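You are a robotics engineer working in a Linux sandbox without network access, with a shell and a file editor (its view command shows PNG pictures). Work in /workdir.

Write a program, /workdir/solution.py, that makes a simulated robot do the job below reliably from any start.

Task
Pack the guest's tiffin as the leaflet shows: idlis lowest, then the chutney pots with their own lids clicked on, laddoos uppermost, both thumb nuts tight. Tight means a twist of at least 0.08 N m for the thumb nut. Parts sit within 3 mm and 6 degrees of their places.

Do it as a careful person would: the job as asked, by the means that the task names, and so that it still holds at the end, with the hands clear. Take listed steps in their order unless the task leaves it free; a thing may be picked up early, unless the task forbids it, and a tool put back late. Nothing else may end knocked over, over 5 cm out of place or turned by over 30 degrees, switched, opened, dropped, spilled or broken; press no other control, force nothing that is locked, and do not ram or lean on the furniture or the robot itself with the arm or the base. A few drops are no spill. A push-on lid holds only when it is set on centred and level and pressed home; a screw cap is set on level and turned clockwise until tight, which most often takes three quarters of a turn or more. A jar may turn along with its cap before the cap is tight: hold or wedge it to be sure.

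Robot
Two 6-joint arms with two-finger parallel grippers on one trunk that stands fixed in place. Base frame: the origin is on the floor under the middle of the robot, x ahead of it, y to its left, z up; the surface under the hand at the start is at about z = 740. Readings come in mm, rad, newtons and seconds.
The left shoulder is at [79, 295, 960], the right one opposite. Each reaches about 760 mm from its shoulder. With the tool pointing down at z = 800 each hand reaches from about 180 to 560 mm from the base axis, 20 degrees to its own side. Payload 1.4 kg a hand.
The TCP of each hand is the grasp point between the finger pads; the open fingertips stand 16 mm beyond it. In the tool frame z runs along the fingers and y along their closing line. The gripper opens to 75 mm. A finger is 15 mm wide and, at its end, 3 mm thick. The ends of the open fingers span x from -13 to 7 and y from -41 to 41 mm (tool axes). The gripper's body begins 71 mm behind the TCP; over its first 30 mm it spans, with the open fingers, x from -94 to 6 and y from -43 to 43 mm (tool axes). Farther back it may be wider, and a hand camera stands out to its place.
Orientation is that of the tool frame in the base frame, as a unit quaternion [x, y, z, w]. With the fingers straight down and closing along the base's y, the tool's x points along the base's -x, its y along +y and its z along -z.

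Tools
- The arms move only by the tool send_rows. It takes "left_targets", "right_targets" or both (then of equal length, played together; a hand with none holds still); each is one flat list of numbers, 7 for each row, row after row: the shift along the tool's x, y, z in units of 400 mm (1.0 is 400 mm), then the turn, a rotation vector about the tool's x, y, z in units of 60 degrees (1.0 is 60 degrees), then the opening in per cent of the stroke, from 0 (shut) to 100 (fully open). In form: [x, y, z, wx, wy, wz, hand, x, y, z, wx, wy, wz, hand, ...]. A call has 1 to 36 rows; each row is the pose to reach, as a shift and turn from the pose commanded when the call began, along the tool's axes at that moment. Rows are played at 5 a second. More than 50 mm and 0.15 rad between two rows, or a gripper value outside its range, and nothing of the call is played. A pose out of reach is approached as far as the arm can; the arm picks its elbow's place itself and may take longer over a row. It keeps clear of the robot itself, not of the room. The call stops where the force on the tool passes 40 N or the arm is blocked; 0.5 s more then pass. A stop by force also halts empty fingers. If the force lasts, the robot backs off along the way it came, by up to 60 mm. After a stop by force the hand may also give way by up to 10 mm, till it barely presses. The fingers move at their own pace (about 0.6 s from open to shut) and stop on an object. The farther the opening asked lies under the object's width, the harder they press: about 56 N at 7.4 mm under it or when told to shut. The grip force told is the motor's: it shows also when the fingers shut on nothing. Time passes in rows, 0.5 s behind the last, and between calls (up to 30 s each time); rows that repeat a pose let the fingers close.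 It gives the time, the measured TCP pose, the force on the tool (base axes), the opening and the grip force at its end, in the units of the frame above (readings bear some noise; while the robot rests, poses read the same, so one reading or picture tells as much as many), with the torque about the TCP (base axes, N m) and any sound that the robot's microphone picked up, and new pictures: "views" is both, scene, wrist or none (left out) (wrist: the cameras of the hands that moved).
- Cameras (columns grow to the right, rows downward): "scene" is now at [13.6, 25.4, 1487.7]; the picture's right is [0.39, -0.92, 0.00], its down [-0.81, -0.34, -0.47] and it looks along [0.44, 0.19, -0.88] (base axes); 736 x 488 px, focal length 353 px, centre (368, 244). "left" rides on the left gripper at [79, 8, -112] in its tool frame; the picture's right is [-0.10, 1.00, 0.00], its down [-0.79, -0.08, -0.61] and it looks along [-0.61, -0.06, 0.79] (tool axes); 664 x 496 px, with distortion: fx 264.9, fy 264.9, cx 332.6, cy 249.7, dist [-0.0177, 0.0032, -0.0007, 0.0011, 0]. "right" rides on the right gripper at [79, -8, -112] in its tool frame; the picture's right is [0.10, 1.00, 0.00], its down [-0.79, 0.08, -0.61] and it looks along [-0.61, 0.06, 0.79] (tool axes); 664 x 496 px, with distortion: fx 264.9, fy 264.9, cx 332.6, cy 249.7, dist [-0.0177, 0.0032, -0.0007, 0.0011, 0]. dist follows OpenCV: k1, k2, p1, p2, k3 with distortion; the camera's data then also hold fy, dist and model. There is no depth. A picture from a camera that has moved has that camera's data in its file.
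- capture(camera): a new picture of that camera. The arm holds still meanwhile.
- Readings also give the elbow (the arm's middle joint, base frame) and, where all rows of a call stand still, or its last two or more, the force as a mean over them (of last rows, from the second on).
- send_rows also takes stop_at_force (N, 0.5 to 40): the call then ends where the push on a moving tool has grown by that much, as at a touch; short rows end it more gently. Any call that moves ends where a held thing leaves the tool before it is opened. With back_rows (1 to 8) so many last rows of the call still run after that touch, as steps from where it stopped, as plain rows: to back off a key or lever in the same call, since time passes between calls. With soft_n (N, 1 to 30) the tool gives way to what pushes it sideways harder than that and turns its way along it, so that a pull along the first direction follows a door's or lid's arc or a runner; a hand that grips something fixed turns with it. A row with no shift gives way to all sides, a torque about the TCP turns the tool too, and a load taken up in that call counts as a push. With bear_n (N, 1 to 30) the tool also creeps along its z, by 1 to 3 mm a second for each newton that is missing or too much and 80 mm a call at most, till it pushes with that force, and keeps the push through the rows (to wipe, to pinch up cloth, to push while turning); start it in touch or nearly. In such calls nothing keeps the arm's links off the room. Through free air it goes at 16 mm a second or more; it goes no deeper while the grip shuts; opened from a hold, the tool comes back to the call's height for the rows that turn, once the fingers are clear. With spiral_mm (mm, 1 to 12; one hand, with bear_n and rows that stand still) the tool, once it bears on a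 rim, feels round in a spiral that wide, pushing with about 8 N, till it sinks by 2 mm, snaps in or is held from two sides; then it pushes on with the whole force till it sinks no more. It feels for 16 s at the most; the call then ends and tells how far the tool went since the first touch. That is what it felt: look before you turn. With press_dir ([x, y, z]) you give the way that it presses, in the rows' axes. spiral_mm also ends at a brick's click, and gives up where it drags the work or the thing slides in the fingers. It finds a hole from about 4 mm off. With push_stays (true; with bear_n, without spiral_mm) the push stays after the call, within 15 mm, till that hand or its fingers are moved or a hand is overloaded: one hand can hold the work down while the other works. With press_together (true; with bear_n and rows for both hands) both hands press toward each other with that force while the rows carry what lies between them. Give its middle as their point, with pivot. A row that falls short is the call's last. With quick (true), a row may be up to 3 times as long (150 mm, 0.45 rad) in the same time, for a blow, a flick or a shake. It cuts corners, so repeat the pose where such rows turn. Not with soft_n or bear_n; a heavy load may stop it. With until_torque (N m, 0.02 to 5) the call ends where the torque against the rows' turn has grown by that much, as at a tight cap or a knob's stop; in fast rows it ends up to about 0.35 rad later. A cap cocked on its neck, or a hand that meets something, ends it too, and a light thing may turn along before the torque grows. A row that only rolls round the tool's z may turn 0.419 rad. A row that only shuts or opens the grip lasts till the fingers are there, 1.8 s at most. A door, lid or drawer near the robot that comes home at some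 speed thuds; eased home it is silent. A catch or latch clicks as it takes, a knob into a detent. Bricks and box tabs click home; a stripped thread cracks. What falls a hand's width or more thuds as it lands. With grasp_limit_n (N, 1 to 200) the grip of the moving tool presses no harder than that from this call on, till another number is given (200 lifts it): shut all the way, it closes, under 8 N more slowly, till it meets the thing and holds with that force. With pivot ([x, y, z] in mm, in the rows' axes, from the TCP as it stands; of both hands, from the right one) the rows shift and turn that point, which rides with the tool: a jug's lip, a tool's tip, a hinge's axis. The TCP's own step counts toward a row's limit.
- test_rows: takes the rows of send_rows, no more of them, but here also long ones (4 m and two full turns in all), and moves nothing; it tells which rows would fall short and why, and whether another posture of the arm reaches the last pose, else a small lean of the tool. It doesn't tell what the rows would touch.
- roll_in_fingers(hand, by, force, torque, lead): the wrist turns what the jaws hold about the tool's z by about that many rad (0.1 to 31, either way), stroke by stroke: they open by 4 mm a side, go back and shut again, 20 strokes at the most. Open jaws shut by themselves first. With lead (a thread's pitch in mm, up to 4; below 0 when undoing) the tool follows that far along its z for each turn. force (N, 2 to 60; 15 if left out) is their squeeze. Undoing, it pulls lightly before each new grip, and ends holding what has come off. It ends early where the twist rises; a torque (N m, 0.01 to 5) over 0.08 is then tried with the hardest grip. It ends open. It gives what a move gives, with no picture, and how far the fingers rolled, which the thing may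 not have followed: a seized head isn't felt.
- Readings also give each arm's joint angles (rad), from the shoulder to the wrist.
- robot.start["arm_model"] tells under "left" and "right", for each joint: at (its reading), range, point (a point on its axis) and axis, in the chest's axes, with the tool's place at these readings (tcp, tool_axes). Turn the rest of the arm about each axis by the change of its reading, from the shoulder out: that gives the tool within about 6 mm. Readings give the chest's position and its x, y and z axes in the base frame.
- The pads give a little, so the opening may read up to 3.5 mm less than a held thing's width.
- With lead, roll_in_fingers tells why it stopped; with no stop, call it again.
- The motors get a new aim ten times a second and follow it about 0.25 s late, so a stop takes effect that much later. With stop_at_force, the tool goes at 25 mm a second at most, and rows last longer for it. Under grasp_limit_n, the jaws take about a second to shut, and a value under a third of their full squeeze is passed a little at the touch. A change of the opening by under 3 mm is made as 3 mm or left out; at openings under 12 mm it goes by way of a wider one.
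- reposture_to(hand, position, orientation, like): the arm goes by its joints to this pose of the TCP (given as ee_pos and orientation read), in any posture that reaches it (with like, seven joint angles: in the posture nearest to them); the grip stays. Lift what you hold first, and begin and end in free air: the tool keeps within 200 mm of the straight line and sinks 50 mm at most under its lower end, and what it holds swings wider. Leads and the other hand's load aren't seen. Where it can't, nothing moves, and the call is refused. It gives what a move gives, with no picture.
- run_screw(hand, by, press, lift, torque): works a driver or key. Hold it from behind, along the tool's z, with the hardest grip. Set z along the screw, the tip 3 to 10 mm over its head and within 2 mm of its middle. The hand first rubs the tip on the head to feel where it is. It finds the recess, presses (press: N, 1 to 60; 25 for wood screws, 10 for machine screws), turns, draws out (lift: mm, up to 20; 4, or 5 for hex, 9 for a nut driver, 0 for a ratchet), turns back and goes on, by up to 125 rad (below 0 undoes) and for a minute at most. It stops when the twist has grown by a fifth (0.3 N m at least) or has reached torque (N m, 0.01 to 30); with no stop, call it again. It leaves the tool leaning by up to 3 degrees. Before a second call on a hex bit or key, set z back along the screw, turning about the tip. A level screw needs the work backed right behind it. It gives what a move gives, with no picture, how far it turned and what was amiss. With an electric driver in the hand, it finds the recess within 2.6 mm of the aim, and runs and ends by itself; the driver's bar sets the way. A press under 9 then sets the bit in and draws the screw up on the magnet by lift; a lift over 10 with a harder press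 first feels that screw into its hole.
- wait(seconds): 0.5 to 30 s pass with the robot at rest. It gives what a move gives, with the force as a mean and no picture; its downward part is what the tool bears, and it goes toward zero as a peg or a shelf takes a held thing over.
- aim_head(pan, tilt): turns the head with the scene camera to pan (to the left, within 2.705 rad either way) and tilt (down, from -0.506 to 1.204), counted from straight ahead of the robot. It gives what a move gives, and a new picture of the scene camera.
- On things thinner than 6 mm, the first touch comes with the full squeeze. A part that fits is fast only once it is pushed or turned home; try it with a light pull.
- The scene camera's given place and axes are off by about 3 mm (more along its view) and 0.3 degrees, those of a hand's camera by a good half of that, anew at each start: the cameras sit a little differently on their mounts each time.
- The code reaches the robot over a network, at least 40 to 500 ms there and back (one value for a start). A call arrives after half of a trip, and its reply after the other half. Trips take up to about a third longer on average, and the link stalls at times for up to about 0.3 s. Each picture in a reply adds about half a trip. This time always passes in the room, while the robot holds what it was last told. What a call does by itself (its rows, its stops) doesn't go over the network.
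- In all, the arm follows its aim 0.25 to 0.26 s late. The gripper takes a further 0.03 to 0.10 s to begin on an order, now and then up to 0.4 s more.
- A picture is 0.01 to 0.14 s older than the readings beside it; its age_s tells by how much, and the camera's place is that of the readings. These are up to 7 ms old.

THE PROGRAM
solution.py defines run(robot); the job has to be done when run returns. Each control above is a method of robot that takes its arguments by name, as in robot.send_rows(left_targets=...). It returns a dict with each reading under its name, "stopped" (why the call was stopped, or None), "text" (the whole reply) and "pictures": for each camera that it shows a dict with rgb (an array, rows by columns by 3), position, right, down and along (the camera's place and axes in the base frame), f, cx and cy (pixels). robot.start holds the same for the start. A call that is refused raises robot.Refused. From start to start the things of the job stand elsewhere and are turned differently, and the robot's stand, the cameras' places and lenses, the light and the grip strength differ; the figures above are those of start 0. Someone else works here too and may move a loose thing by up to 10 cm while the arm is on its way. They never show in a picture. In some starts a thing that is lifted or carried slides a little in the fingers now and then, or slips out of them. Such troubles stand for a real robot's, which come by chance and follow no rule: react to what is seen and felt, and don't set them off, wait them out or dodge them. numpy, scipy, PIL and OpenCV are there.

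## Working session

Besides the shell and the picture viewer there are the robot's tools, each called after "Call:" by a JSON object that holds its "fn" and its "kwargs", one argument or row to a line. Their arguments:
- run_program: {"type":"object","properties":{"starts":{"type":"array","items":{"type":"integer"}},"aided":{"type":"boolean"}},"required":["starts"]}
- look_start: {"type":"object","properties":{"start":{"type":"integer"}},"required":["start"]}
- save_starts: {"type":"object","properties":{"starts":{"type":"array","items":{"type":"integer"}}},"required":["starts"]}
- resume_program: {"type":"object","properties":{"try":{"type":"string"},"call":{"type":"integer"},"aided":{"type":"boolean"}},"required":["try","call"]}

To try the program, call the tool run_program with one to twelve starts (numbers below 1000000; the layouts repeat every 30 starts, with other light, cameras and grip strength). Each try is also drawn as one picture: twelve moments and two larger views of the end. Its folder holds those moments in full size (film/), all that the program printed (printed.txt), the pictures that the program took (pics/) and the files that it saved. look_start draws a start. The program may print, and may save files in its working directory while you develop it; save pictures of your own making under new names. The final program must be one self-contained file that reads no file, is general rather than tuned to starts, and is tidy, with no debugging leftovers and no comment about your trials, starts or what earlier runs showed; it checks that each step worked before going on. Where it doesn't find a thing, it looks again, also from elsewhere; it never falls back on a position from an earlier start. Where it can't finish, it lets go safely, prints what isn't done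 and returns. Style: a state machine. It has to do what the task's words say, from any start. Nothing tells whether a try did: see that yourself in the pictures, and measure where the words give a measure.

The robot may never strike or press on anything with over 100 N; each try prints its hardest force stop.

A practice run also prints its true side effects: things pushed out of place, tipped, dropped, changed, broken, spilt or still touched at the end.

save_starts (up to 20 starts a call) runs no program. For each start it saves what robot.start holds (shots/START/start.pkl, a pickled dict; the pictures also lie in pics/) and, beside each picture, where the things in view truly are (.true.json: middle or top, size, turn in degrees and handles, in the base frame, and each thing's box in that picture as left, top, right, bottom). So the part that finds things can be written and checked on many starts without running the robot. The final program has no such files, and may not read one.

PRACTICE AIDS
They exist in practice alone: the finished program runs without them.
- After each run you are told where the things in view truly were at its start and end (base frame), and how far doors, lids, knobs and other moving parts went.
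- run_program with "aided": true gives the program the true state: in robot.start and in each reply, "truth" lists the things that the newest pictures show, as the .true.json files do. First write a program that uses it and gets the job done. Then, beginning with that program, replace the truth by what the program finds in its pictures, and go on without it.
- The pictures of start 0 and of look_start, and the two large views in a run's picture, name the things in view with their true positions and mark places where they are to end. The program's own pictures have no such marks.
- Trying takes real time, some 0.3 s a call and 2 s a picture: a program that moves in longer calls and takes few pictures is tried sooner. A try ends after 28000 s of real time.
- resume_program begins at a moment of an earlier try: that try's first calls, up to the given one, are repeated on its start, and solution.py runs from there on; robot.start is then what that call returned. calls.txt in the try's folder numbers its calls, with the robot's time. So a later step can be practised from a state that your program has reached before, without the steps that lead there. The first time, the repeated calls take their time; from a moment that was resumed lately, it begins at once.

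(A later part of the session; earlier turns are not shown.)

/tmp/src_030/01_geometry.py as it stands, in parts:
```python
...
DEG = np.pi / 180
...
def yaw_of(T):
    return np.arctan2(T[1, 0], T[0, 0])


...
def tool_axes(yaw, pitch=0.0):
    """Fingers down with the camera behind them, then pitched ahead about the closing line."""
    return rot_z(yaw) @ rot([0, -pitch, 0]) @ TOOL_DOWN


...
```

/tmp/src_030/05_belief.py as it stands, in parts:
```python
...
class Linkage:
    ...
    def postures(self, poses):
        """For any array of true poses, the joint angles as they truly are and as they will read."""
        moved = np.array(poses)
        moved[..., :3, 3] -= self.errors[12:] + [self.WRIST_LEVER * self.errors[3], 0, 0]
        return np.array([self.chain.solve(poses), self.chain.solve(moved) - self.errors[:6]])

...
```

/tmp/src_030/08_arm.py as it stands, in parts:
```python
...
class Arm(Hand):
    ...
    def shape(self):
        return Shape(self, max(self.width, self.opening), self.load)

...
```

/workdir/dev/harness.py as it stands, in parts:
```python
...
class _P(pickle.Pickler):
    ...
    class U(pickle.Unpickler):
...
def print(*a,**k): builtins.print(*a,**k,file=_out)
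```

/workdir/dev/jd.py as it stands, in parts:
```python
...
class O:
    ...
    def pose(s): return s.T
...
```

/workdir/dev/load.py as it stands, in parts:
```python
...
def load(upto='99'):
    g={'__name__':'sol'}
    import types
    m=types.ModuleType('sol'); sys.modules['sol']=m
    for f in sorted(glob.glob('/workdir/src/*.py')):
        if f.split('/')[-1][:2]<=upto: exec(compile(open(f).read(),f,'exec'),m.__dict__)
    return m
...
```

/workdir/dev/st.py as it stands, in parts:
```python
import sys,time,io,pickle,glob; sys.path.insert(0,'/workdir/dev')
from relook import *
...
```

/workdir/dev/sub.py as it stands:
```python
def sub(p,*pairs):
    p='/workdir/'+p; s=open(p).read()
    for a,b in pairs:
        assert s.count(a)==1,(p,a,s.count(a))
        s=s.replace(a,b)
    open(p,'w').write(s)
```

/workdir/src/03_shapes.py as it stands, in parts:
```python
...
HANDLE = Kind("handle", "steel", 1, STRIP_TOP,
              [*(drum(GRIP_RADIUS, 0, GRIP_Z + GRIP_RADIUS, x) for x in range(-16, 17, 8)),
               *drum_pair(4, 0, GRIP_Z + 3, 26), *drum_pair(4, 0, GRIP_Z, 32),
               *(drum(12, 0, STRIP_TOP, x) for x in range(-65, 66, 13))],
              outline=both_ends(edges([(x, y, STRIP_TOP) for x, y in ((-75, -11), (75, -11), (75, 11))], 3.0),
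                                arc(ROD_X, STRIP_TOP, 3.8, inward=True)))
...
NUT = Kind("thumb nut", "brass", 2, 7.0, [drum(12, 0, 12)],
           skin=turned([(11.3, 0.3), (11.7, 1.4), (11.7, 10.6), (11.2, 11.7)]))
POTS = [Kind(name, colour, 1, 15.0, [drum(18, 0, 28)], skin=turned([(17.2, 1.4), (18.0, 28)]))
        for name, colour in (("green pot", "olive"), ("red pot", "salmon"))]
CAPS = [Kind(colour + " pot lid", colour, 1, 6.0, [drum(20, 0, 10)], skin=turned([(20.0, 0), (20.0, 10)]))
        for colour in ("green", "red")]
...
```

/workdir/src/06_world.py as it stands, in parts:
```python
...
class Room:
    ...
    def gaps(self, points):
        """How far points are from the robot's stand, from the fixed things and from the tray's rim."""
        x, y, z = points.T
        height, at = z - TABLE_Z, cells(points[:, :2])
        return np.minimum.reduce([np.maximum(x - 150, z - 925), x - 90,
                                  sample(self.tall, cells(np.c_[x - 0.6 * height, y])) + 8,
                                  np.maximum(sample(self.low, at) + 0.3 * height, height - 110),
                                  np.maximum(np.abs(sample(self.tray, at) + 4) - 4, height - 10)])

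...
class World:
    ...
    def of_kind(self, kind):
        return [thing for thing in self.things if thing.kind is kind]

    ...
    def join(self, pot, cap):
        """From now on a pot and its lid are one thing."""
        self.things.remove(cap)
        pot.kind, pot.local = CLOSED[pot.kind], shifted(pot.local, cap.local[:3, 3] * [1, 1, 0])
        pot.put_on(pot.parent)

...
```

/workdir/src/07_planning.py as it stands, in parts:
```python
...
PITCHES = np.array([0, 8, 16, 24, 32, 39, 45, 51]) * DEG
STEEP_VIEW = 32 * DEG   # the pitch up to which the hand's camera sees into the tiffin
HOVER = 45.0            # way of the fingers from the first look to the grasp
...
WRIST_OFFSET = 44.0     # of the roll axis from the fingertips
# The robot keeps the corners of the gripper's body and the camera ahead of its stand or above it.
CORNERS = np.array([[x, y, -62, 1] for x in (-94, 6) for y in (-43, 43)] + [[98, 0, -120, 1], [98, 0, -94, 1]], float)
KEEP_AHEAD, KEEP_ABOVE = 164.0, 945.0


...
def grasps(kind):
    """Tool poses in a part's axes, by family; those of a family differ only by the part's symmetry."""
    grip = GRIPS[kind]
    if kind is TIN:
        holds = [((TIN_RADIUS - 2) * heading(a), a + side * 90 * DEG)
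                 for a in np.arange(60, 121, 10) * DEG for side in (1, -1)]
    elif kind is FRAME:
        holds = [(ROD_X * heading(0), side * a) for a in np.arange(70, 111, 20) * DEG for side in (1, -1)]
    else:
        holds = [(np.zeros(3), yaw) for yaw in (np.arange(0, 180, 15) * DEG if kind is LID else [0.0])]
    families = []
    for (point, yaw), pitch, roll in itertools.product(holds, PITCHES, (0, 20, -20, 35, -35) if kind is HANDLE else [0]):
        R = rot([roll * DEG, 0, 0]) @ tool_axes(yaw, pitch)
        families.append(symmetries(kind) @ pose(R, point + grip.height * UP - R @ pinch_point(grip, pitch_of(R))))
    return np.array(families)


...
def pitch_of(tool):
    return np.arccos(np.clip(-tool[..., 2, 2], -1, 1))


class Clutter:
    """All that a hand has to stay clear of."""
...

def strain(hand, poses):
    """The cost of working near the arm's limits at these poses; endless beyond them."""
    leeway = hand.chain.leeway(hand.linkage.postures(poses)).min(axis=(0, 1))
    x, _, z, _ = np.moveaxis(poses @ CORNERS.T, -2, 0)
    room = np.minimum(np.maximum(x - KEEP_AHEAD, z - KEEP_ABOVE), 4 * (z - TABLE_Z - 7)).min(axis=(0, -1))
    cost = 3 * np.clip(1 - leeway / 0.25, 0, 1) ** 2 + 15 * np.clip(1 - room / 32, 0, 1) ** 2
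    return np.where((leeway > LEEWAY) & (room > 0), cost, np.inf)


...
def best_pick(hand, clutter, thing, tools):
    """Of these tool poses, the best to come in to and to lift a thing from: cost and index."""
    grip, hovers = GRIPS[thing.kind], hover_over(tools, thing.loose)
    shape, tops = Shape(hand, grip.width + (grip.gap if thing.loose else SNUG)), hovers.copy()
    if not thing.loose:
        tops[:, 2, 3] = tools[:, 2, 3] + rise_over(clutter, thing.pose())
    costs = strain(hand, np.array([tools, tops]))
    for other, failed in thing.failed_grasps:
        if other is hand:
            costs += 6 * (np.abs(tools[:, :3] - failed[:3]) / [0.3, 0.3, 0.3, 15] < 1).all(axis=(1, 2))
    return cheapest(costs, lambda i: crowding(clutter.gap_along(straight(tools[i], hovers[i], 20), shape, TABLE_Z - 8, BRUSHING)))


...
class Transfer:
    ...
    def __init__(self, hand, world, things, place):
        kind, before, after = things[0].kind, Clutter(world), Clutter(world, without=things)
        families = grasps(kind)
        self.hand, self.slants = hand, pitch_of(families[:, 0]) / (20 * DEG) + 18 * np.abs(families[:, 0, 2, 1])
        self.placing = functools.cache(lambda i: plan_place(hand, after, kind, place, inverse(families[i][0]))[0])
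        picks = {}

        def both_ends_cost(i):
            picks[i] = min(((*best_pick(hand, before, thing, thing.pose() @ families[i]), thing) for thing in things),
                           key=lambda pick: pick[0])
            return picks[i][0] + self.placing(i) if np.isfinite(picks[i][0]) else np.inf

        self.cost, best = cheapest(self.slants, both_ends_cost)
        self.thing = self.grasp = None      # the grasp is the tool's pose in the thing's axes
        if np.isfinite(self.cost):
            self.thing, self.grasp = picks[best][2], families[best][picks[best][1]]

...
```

```bash
cd /workdir; cat > /tmp/e.py <<'EOF'
import sys; sys.path.insert(0,'/workdir/dev')
from sub import sub
sub('src/07_planning.py',
('''STEEP_VIEW = 32 * DEG ''','''BACKWARD = np.array([-16, -24, -30]) * DEG      # pitches for small things right ahead of the robot's stand
STEEP_VIEW = 32 * DEG '''),
('''    families = []
    for (point, yaw), pitch, roll in itertools.product(holds, PITCHES, (0, 20, -20, 35, -35) if kind is HANDLE else [0]):''',
'''    families, pitches = [], PITCHES if kind.skin is None or kind.food else [*PITCHES, *BACKWARD]
    for (point, yaw), pitch, roll in itertools.product(holds, pitches, (0, 20, -20, 35, -35) if kind is HANDLE else [0]):'''),
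('''# The robot keeps the corners of the gripper's body and the camera ahead of its stand or above it.
CORNERS = np.array([[x, y, -62, 1] for x in (-94, 6) for y in (-43, 43)] + [[98, 0, -120, 1], [98, 0, -94, 1]], float)
KEEP_AHEAD, KEEP_ABOVE = 164.0, 945.0
''','''KEEP_AHEAD, KEEP_ABOVE = 164.0, 945.0       # the robot keeps a hand's corners ahead of its stand or above it
'''),
('''def strain(hand, poses):
    """The cost of working near the arm's limits at these poses; endless beyond them."""
    leeway = hand.chain.leeway(hand.linkage.postures(poses)).min(axis=(0, 1))
    x, _, z, _ = np.moveaxis(poses @ CORNERS.T, -2, 0)
''','''def corners(width):
    """The outermost points of the gripper's body, the fingers' roots and the camera, as columns."""
    body = [[x, side * y, -62, 1] for x, y in ((-94, 43), (6, max(43, width / 2 + 27))) for side in (1, -1)]
    return np.array(body + [[98, 0, -120, 1], [98, 0, -94, 1]], float).T


def strain(hand, poses, width=0.0):
    """The cost of working near the arm's limits at these poses; endless beyond them."""
    leeway = hand.chain.leeway(hand.linkage.postures(poses)).min(axis=(0, 1))
    x, _, z, _ = np.moveaxis(poses @ corners(width), -2, 0)
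'''),
('''    costs = strain(hand, np.array([tools, tops]))
''','''    costs = strain(hand, np.array([tools, tops]), shape.width)
'''),
('''        self.hand, self.slants = hand, pitch_of(families[:, 0]) / (20 * DEG) + 18 * np.abs(families[:, 0, 2, 1])
''','''        backward, rolled, _ = families[:, 0, 2, :3].T
        self.hand, self.slants = hand, pitch_of(families[:, 0]) / (20 * DEG) + 18 * np.abs(rolled) + 2.5 * (backward > 0.1)
'''))
sub('src/06_world.py',('np.maximum(x - 150, z - 925)','np.maximum(x - 157, z - 925)'))
EOF
python3 /tmp/e.py; cd dev; export OMP_NUM_THREADS=1; cat > /tmp/t.py <<'EOF'
import sys; sys.path.insert(0,'/workdir/dev')
from st import *
import os
print(tool_axes(0,-0.5)[2], tool_axes(0,0.5)[2])
for run,kind in (('030_start93',CAPS[1]),('029_start62',NUT),('029_start62',POTS[1]),('029_start62',CAPS[1]),('029_start65',NUT),('029_start84',POTS[1]),('029_start87',POTS[0]),('030_start109',POTS[0]),('030_start109',POTS[1])):
    f=sorted(glob.glob(f'/workdir/runs/{run}/state_*'))[0]; job=U(open(f,'rb')).load(); w=job.world
    th=min(w.of_kind(kind),key=lambda t:t.pose()[0,3]); spot=pose(np.eye(3),[380,-330 if th.pose()[1,3]<0 else 330,740]); o=[]
    for arm in job.arms:
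        fam=grasps(kind); c=[best_pick(arm,Clutter(w),th,th.pose()@F) for F in fam]
        o.append(arm.side+' '+' '.join('%d:%.1f/%.0f'%(round(p/DEG),k,(yaw_of(th.pose()@F[i])/DEG)%360-180) for p,F,(k,i) in zip([*PITCHES,*BACKWARD],fam,c) if np.isfinite(k)))
    print(run,kind.name,th.pose()[:2,3],*o,sep='\n    ')
EOF
python3 /tmp/t.py
```

```text
[ 0.48  0.   -0.88] [-0.48  0.   -0.88]
030_start93
    red pot lid
    [223.35 -43.28]
    left 0:8.4/-60 8:11.1/-90 16:11.1/-90 24:9.7/-100 32:7.8/-100 39:4.7/-150 45:1.8/-150 -16:3.8/-60 -24:1.6/40 -30:0.7/30
    right 0:8.3/60 8:11.2/90 16:11.2/90 24:9.5/100 32:7.7/100 39:6.3/100 45:3.4/140 -16:2.9/60 -24:0.8/-50 -30:0.8/10
029_start62
    thumb nut
    [212.7   21.07]
    left 0:12.6/-70 8:13.0/-90 16:13.0/-90 24:13.1/-90 32:13.1/-90 39:13.9/-90 45:8.5/-140 -16:4.6/-60 -24:3.2/-60 -30:3.1/20
    right 0:12.7/70 8:13.0/90 16:13.0/90 24:13.0/90 32:13.0/90 39:12.1/150 45:5.9/150 -16:10.4/-60 -24:2.7/-60 -30:1.0/-50
029_start62
    red pot
    [ 214.52 -206.83]
    left 32:17.1/-100 39:13.2/-150 45:5.8/-150 51:4.6/-130 -24:4.0/50 -30:1.2/40
    right 0:26.8/60 32:17.4/100 39:13.6/100 -16:6.3/60 -24:2.5/50 -30:0.8/50
029_start62
    red pot lid
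    [201.4  -66.66]
    left 45:17.8/-150 -30:5.7/50
    right -24:9.1/50 -30:4.0/-50
029_start65
    thumb nut
    [ 222.84 -104.69]
    left 0:5.8/-70 8:5.9/-90 16:5.9/-90 24:5.9/-90 32:5.9/-90 39:3.7/-160 45:1.5/-150 -16:5.5/50 -24:1.4/50 -30:0.9/30
    right 0:5.7/70 8:6.0/90 16:6.0/90 24:6.1/90 32:6.1/90 39:6.1/90 45:5.3/120 -16:1.3/-60 -24:0.9/-60 -30:0.9/-50
029_start84
    red pot
    [ 219.21 -242.15]
    left 24:12.9/-90 32:11.0/-100 39:9.1/-100 45:5.1/-140 51:2.6/-130 -24:4.5/40 -30:1.6/40
    right 0:12.2/70 8:12.9/-90 16:13.0/90 24:13.1/90 32:11.8/100 39:14.5/90 -16:3.8/60 -24:1.3/-50 -30:0.7/50Traceback (most recent call last):
  File "/tmp/t.py", line 7, in <module>
    th=min(w.of_kind(kind),key=lambda t:t.pose()[0,3]); spot=pose(np.eye(3),[380,-330 if th.pose()[1,3]<0 else 330,740]); o=[]
ValueError: min() iterable argument is empty
```

```bash
cd /workdir && ls src dev && wc -l src/*.py
```

```text
dev:
ba.py
ba2.py
ba3.py
ba4.py
ba5.py
ba6.py
ba7.py
body1.py
cal1.py
cal2.py
cal3.py
calls.py
chk1.py
clear1.py
clear2.py
colours.py
det1.py
dry.py
dry30.py
dry31.py
e1.py
e2.py
e3.py
e4.py
e5.py
e6.py
e7.py
e8.py
edge1.py
ends.py
explib.py
flakes.py
food.py
food2.py
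fr1.py
gp.py
gp_data.py
harness.py
hooks.py
idata.py
idl.py
intin.py
jd.py
kin.py
lag2.py
lag3.py
lagfit.py
land.py
load.py
lp.py
mapcmp.py
maps.py
mk.sh
mo.py
mont.py
nut.py
plot.py
pnp.py
push.py
relook.py
rep2.py
replay.py
simplan.py
sing.py
sm.sh
smoke.py
st.py
stiff.py
sub.py
tb.py
tr.py
truth.py
x1.py
x2.py
x3.py
x4.py
x5.py
x6.py
x7.py
x8.py
zbias.py
zoom.py

src:
01_geometry.py
03_shapes.py
04_vision.py
05_belief.py
06_world.py
07_planning.py
08_arm.py
09_skills.py
10_job.py
   184 src/01_geometry.py
   209 src/03_shapes.py
   329 src/04_vision.py
   183 src/05_belief.py
   446 src/06_world.py
   410 src/07_planning.py
   173 src/08_arm.py
   301 src/09_skills.py
   337 src/10_job.py
  2572 total
```

```bash
cd /workdir && cat src/01_geometry.py src/03_shapes.py
```

```text
"""Packs a three-tier tiffin carrier in the order of its leaflet.

The program is a state machine (see Job).  Every picture refines one estimate of
where the parts are and of how far the soft arms lie from their readings; every
move is planned against that estimate, and every step is checked before the next.
Lengths are in mm and angles in rad, in the robot's base frame.
"""
import functools
import itertools
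from dataclasses import dataclass, replace

import cv2
import numpy as np
from scipy.spatial.transform import Rotation

# ------------------------------------------------------------------ geometry

DEG = np.pi / 180
UP = np.array([0.0, 0.0, 1.0])
TOOL_DOWN = np.diag([-1.0, 1.0, -1.0])
SIDES = ("left", "right")
TABLE_Z = 740.0


def skew(v):
    return np.array([[0, -v[2], v[1]], [v[2], 0, -v[0]], [-v[1], v[0], 0.0]])


def rot(v):
    return cv2.Rodrigues(np.asarray(v, float))[0]


def rotvec(R):
    return Rotation.from_matrix(R).as_rotvec()


def rot_z(angle):
    c, s = np.cos(angle), np.sin(angle)
    return np.array([[c, -s, 0], [s, c, 0], [0, 0, 1.0]])


def pose(R, p):
    T = np.eye(4)
    T[:3, :3], T[:3, 3] = R, p
    return T


def inverse(T):
    return pose(T[:3, :3].T, -T[:3, :3].T @ T[:3, 3])


def carry(T, points):
    return np.asarray(points, float) @ T[:3, :3].T + T[:3, 3]


def shifted(T, shift):
    return pose(T[:3, :3], T[:3, 3] + shift)


def nudged(T, twist):
    """T turned about its own origin by twist[:3] and shifted by twist[3:], in the outer axes."""
    return pose(rot(twist[:3]) @ T[:3, :3], T[:3, 3] + twist[3:])


def twist_between(A, B):
    return np.r_[rotvec(B[:3, :3] @ A[:3, :3].T), B[:3, 3] - A[:3, 3]]


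def blend(A, B, share):
    return nudged(A, share * twist_between(A, B))


def wrap(angle, period=2 * np.pi):
    return (angle + period / 2) % period - period / 2


def heading(angle):
    return np.array([np.cos(angle), np.sin(angle), 0.0])


def yaw_of(T):
    return np.arctan2(T[1, 0], T[0, 0])


def tilt_of(T):
    return np.arccos(np.clip(T[2, 2], -1, 1))


def norm(v):
    return np.linalg.norm(v, axis=-1)


def unit(v):
    return v / (norm(v) + 1e-9)


def tool_axes(yaw, pitch=0.0):
    """Fingers down with the camera behind them, then pitched ahead about the closing line."""
    return rot_z(yaw) @ rot([0, -pitch, 0]) @ TOOL_DOWN


def lever(arm):
    """Carries a twist over to a point at the end of a rigid arm."""
    A = np.eye(6)
    A[3:, :3] = -skew(arm)
    return A


def in_axes(T):
    """Turns a twist given in the axes of T into the outer axes."""
    return np.kron(np.eye(2), T[:3, :3])


class Chain:
    """Kinematics of one arm: a swivel, three parallel hinges and a wrist of two crossing axes."""

    MOVING = [0, 1, 3, 4, 5, 6]

    def __init__(self, start, side):
        model = start["arm_model"][side]
        chest = pose(np.array(start["chest axes"], float).T, start["chest position"])
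        self.at = np.array(model["at"])[self.MOVING]
        self.limits = np.array(model["range"])[self.MOVING]
        self.points = carry(chest, np.array(model["point"])[self.MOVING])
        axes = np.array(model["axis"])[self.MOVING] @ chest[:3, :3].T
        self.axes = axes / norm(axes)[:, None]
        R = Rotation.from_matrix(np.array(model["tool_axes"]).T).as_matrix()
        self.tool = chest @ pose(R, model["tcp"])
        self.base = self.points[0]
        self.wrist = self.points[5] + self.axes[5] * (self.axes[5] @ (self.points[4] - self.points[5]))

    def frames(self, q):
        """The tool's pose, and a point on each joint's axis with its direction."""
        R, p = np.eye(3), np.zeros(3)
        points, axes = np.empty((6, 3)), np.empty((6, 3))
        for j, turn in enumerate(q - self.at):
            points[j], axes[j] = R @ self.points[j] + p, R @ self.axes[j]
            R = R @ rot(self.axes[j] * turn)
            p = points[j] - R @ self.points[j]
        return pose(R, p) @ self.tool, points, axes

    def forward(self, q):
        return self.frames(q)[0]

    def angles(self, poses):
        """Swivel, shoulder, elbow, pitch, sweep and roll for tool poses, counted from arbitrary zeros."""
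        moved = poses @ inverse(self.tool)
        R = moved[..., :3, :3]
        wrist = R @ self.wrist + moved[..., :3, 3] - self.base
        spindle, mark = R @ self.axes[5], R @ self.axes[4]
        swivel = np.arctan2(wrist[..., 1], wrist[..., 0])
        out = np.stack([np.cos(swivel), np.sin(swivel), 0 * swivel], axis=-1)
        across = np.cross(UP, out)
        sweep = np.cross(across, spindle)
        sweep /= norm(sweep)[..., None] + 1e-9

        def flat(v, along):
            return np.sum(v * along, axis=-1) + 1j * v[..., 2]

        rest = np.cross(self.axes[1], UP)
        shoulder, elbow, hinge, end, pointer = flat(np.array(
            [*(self.points[1:4] - self.base), self.wrist - self.base, self.axes[4]]), rest)
        pitch = flat(sweep, out) / pointer
        span = flat(wrist, out) - pitch * (end - hinge) - shoulder
        upper, lower = abs(elbow - shoulder), abs(hinge - elbow)
        with np.errstate(invalid="ignore"):
            bend = np.arccos((abs(span) ** 2 - upper ** 2 - lower ** 2) / (2 * upper * lower))
        lift = np.angle(span) + np.arctan2(lower * np.sin(bend), upper + lower * np.cos(bend))
        roll = np.arctan2(np.sum(np.cross(sweep, mark) * spindle, axis=-1), np.sum(sweep * mark, axis=-1))
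        return np.stack([swivel * self.axes[0, 2], -lift, bend, lift - bend - np.angle(pitch),
                         np.arccos(np.clip(np.sum(across * spindle, axis=-1), -1, 1)), roll], axis=-1)

    def solve(self, poses):
        """Joint angles for any array of tool poses; not a number where the arm is too short."""
        middle = self.limits.mean(axis=1)
        return middle + wrap(self.angles(poses) - self.angles(self.tool) + self.at - middle)

    def leeway(self, q):
        """How far joint angles stay from the ends of their ranges and from a stretched elbow."""
        room = np.minimum(q - self.limits[:, 0], self.limits[:, 1] - q).min(axis=-1)
        bend = q[..., 2] - self.at[2] + self.angles(self.tool)[2]
        return np.nan_to_num(np.minimum(room, (bend - 0.25) / 2), nan=-1.0)


# ------------------------------------------------------------------ the parts
# A part's origin is the middle of its foot; its x axis runs through its holes.

ROD_X, ROD_RADIUS, ROD_TOP = 64.1, 3.0, 165.5
PLATE_RADIUS, PLATE_TOP = 54.7, 4.7
TIN_RADIUS, TIN_TOP, EAR_TOP = 52.3, 45.9, 37.5
EAR_RADIUS, HOLE_RADIUS = 9.4, 4.1
LID_TOP, KNOB_RADIUS, KNOB_TOP = 9.1, 11.0, 25.0
STRIP_TOP, GRIP_Z, GRIP_RADIUS = 4.0, 36.0, 7.0
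# Heights at which a part comes to rest, above the foot of the one that bears it.
TIN_SEAT, TIN_PITCH, TIN_FLOOR, CAP_SEAT = 5.4, 40.0, 3.6, 21.5
NUT_SEAT = TIN_SEAT + 3 * TIN_PITCH + KNOB_TOP + STRIP_TOP
NUT_SINKS, LEAD = 4.2, 1.0      # onto its rod before the thread takes, and with each turn
NUT_TURNS = (ROD_TOP - NUT_SINKS - NUT_SEAT) / LEAD
TRAY_Z = TABLE_Z + 4.0
IDLI_RING, POT_RING, LADDOO_RING = 26.0, 23.0, 26.5     # of their places, from the middle of a tin


def arc(x, z, radius, start=0.0, stop=2 * np.pi, spacing=2.0, inward=False):
    """Points, outward normals and tangents (three columns each) of a level arc about (x, 0, z)."""
    count = max(3, int(abs(stop - start) * radius / spacing))
    angles = start + (stop - start) * (np.arange(count) + 0.5) / count
    out = np.c_[np.cos(angles), np.sin(angles), np.zeros(count)]
    return np.c_[out * radius + [x, 0, z], -out if inward else out, np.cross(UP, out)]


def edges(corners, spacing, facing=UP):
    """The same for straight edges that have the part on their left when seen from `facing`."""
    rows = []
    for a, b in itertools.pairwise(np.array(corners, float)):
        count, along = max(2, int(norm(b - a) / spacing)), (b - a) / norm(b - a)
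        points = a + np.outer((np.arange(count) + 0.5) / count, b - a)
        rows.append(np.c_[points, np.tile(np.r_[np.cross(along, facing), along], (count, 1))])
    return np.vstack(rows)


def both_ends(*pieces):
    half = np.vstack(pieces)
    return np.vstack([half, half * np.tile([-1, -1, 1], 3)])


def eared_disc(z, ear_z):
    return both_ends(arc(0, z, TIN_RADIUS, 13 * DEG, 167 * DEG, 4.0),
                     arc(ROD_X, ear_z, EAR_RADIUS, -110 * DEG, 110 * DEG),
                     arc(ROD_X, ear_z, HOLE_RADIUS, inward=True))


def turned(profile):
    """Points all over a solid of revolution, from (radius, height) pairs."""
    return np.vstack([arc(0, z, radius, spacing=radius / 8)[:, :3] for radius, z in profile])


def drum(radius, low, high, x=0.0, bore=-1e3, rounding=0.0):
    """An upright solid, hollow from `bore` in, of which the parts' bulk is made up."""
    return x, bore, radius, low, high, rounding


def drum_pair(radius, low, high, x=ROD_X):
    return [drum(radius, low, high, x), drum(radius, low, high, -x)]


def skin_of(drums, margin=0.0):
    """Points all over the walls of such solids."""
    return np.vstack([arc(x, z, radius + margin, spacing=min(8.0, radius))[:, :3] for x, _, radius, low, high, _ in drums
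                      for z in np.linspace(low, high, 2 + int((high - low) / 12))])


@dataclass(eq=False)
class Kind:
    name: str
    colour: str
    count: int = 1
    face: float = 0.0             # height at which its outline is looked for
    drums: list = None
    outline: np.ndarray = None    # flat parts: the top face's edge
    skin: np.ndarray = None       # round parts: points of the surface
    floor: float = TABLE_Z        # where its foot lies at first

    @property
    def radius(self):
        return max(abs(x) + radius for x, _, radius, *_ in self.drums)

    @property
    def food(self):
        return self.floor == TRAY_Z

    @property
    def height(self):
        return max(high for *_, high, _ in self.drums)

    def bulk(self):
        return skin_of(self.drums)

    def in_shade(self):
        """How it looks inside a tin, where an upright wall is too dark to show, and white shows only by its hue."""
        *_, radius, _, top, rounding = self.drums[0]
        if self.colour == "white":
            return replace(self, colour="ivory")
        return self if rounding or self.skin is None else replace(self, outline=arc(0, top, radius, spacing=2.5))


FRAME = Kind("frame", "steel", 1, PLATE_TOP,
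             [drum(PLATE_RADIUS, 0, PLATE_TOP), *drum_pair(13, 0, PLATE_TOP), *drum_pair(ROD_RADIUS, 0, ROD_TOP)],
             outline=both_ends(arc(0, PLATE_TOP, PLATE_RADIUS, 15 * DEG, 165 * DEG, 4.0),
                               edges([(x, y, PLATE_TOP) for x, y in ((57, -11.3), (74.6, -11.3), (74.6, 11.3), (57, 11.3))], 2.5)))
TIN = Kind("tin", "steel", 3, TIN_TOP,
           [drum(TIN_RADIUS, 0, TIN_TOP, bore=TIN_RADIUS - 3), *drum_pair(EAR_RADIUS, EAR_TOP - 3, EAR_TOP)],
           outline=eared_disc(TIN_TOP, EAR_TOP))
LID = Kind("lid", "steel", 1, LID_TOP,
           [drum(TIN_RADIUS, 0, LID_TOP), drum(KNOB_RADIUS, 0, KNOB_TOP), *drum_pair(EAR_RADIUS, 0, LID_TOP)],
           outline=eared_disc(LID_TOP, LID_TOP))
HANDLE = Kind("handle", "steel", 1, STRIP_TOP,
              [*(drum(GRIP_RADIUS, 0, GRIP_Z + GRIP_RADIUS, x) for x in range(-16, 17, 8)),
               *drum_pair(4, 0, GRIP_Z + 3, 26), *drum_pair(4, 0, GRIP_Z, 32),
               *(drum(12, 0, STRIP_TOP, x) for x in range(-65, 66, 13))],
              outline=both_ends(edges([(x, y, STRIP_TOP) for x, y in ((-75, -11), (75, -11), (75, 11))], 3.0),
                                arc(ROD_X, STRIP_TOP, 3.8, inward=True)))
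IDLI = Kind("idli", "white", 3, 10.0, [drum(20, 0, 20, rounding=9)], floor=TRAY_Z,
            skin=turned([(5 + 15 * np.cos(a), 10 + 10 * np.sin(a)) for a in np.arange(-60, 76, 15) * DEG]))
LADDOO = Kind("laddoo", "orange", 4, 17.0, [drum(16.5, 0, 31, rounding=12)], floor=TRAY_Z,
              skin=turned([(15.8 * np.cos(a), 15.2 + 16 * np.sin(a)) for a in np.arange(-4, 76, 13) * DEG]))
NUT = Kind("thumb nut", "brass", 2, 7.0, [drum(12, 0, 12)],
           skin=turned([(11.3, 0.3), (11.7, 1.4), (11.7, 10.6), (11.2, 11.7)]))
POTS = [Kind(name, colour, 1, 15.0, [drum(18, 0, 28)], skin=turned([(17.2, 1.4), (18.0, 28)]))
        for name, colour in (("green pot", "olive"), ("red pot", "salmon"))]
CAPS = [Kind(colour + " pot lid", colour, 1, 6.0, [drum(20, 0, 10)], skin=turned([(20.0, 0), (20.0, 10)]))
        for colour in ("green", "red")]
KINDS = [FRAME, TIN, LID, HANDLE, IDLI, LADDOO, NUT, *POTS, *CAPS]
CLOSED = {pot: Kind("closed " + pot.name, cap.colour, 1, CAP_SEAT + cap.face,
                    [drum(cap.radius, CAP_SEAT, CAP_SEAT + cap.height), *pot.drums], skin=cap.skin + CAP_SEAT * UP)
          for pot, cap in zip(POTS, CAPS)}
# From as near as in the hand, a tin's rim shows best by its inner edge.
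HELD_TIN = replace(TIN, outline=both_ends(arc(0, 46.3, 49.2, 0, np.pi, 4.0, inward=True),
                                          arc(64.4, EAR_TOP, 9.6, -110 * DEG, 110 * DEG),
                                          arc(64.4, EAR_TOP, 4.25, inward=True)))

# ------------------------------------------------------------------ the hand (tool axes)

STROKE, FINGER_X, FINGER_END = 75.0, 6.3, 15.6
SHUT_TIP = np.array([1.0, 0.0, FINGER_END])
GRIPPER_MIDDLE = np.array([-35.0, 0.0, -100.0])
# Sections through a finger: z, x of its back edge, thickness.
FINGER = np.array([[FINGER_END, -4.7, 2.6], [0, -19, 5.5], [-11, -29, 7.6], [-20, -37.5, 11],
                   [-36, -54, 17], [-47, -90, 22], [-62, -92, 22]])
# Boxes of the left gripper's body, its motor, the wrist, the camera and its stalk: low and high corner.
HAND_BOXES = np.array([[[-94, -44.5, -101], [6, 44.5, -62]], [[-74, -30, -160], [-14, 30, -101]],
                       [[-84, -40, -280], [2, 40, -160]], [[68, -7, -139], [103, 23, -101]],
                       [[-14, 0, -132], [68, 15, -115]]], float)
PALM = np.array([[-92, -44.5, -62], [6, 44.5, -49]], float)
FOREARM_RADIUS, WRIST_MOTOR_RADIUS = 42.0, 29.5
# The outline that the wrist camera sees of a fully open finger.
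FINGER_OUTLINE = edges([(-37.5, 38.7, -20.7), (-28.6, 38.1, -10.6), (-19.1, 37.5, 0.1), (-12.1, 37.3, 7.3),
                        (-4.7, 37.3, 15.5), (5.6, 37.3, 15.5), (6.3, 39.8, 15.6), (6.1, 41.3, 8.3),
                        (6.1, 42.8, -0.1), (6.2, 44.8, -11.2), (6.4, 48.3, -20.5)], 2.5, np.array([-0.6, 0.25, 0.76]))
FINGERS = Kind("fingers", "dark", outline=np.vstack([FINGER_OUTLINE, FINGER_OUTLINE * np.tile([1, -1, 1], 3)]))


def finger_section(z, width):
    """Corners of the cut at z through the finger on the +y side."""
    back, thickness = (np.interp(-z, -FINGER[:, 0], column) for column in FINGER.T[1:])
    return np.array([[back, width / 2, z], [FINGER_X, width / 2, z],
                     [FINGER_X, width / 2 + thickness, z], [back, width / 2 + thickness, z]])


def along_loop(corners, spacing):
    return edges([*corners, corners[0]], spacing)[:, :3]


@functools.cache
def hand_points(width):
    """Points all over the hand, closest together at the fingertips."""
    cuts = [finger_section(z, width) for z in (FINGER_END, 11, 6, 0, -6, -12, -19, -26, -33, -40, -47, -55)]
    finger = np.vstack([*cuts, *(along_loop(cut, 8.0) for cut in cuts)])
    points = [finger, finger * [1, -1, 1]]
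    for (low, high), spacing in zip(HAND_BOXES, (9, 12, 25, 9, 10)):
        grid = np.stack(np.meshgrid(*(np.linspace(a, b, int((b - a) / spacing) + 2) for a, b in zip(low, high))), -1)
        points.append(grid[np.any((grid == low) | (grid == high), axis=-1)])
    return np.vstack(points)


class Shape:
    """An arm's bulk: its hand at one opening, and what that holds."""

    def __init__(self, hand, width, load=None):
        self.chain, self.width = hand.chain, width
        self.mirror = np.array([1, 1 if hand.side == "left" else -1, 1])
        self.points = hand_points(round(width)) * self.mirror
        if load is not None:
            self.points = np.vstack([self.points, carry(load.local, load.kind.bulk)])

    def distances(self, tool, points):
        """The distances of points in the room from the solid hand, wrist and forearm."""
        local = carry(inverse(tool), points) * self.mirror
        x, y, z = local.T
        back, thickness = (np.interp(-z, -FINGER[:, 0], column) for column in FINGER.T[1:])
        y = np.abs(y) - self.width / 2
        finger = np.maximum([back - x, -y, z - FINGER_END], [x - FINGER_X, y - thickness, FINGER[-1, 0] - z]).T
        beyond = np.array([finger] + [np.maximum(low - local, local - high) for low, high in (*HAND_BOXES, PALM)])
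        least = (norm(np.maximum(beyond, 0)) + np.minimum(beyond.max(axis=-1), 0)).min(axis=0)
        if tool[2, 3] - 240 * tool[2, 2] < points[:, 2].max() + 130 and np.isfinite(q := self.chain.solve(tool)).all():
            _, joints, axes = self.chain.frames(q)
            for start, end, radius in ((joints[2], joints[3], FOREARM_RADIUS),
                                       (joints[4], joints[4] + 35 * axes[4], WRIST_MOTOR_RADIUS)):
                least = np.minimum(least, norm(points - np.linspace(start, end, 12)[:, None]).min(axis=0) - radius)
        return least
```

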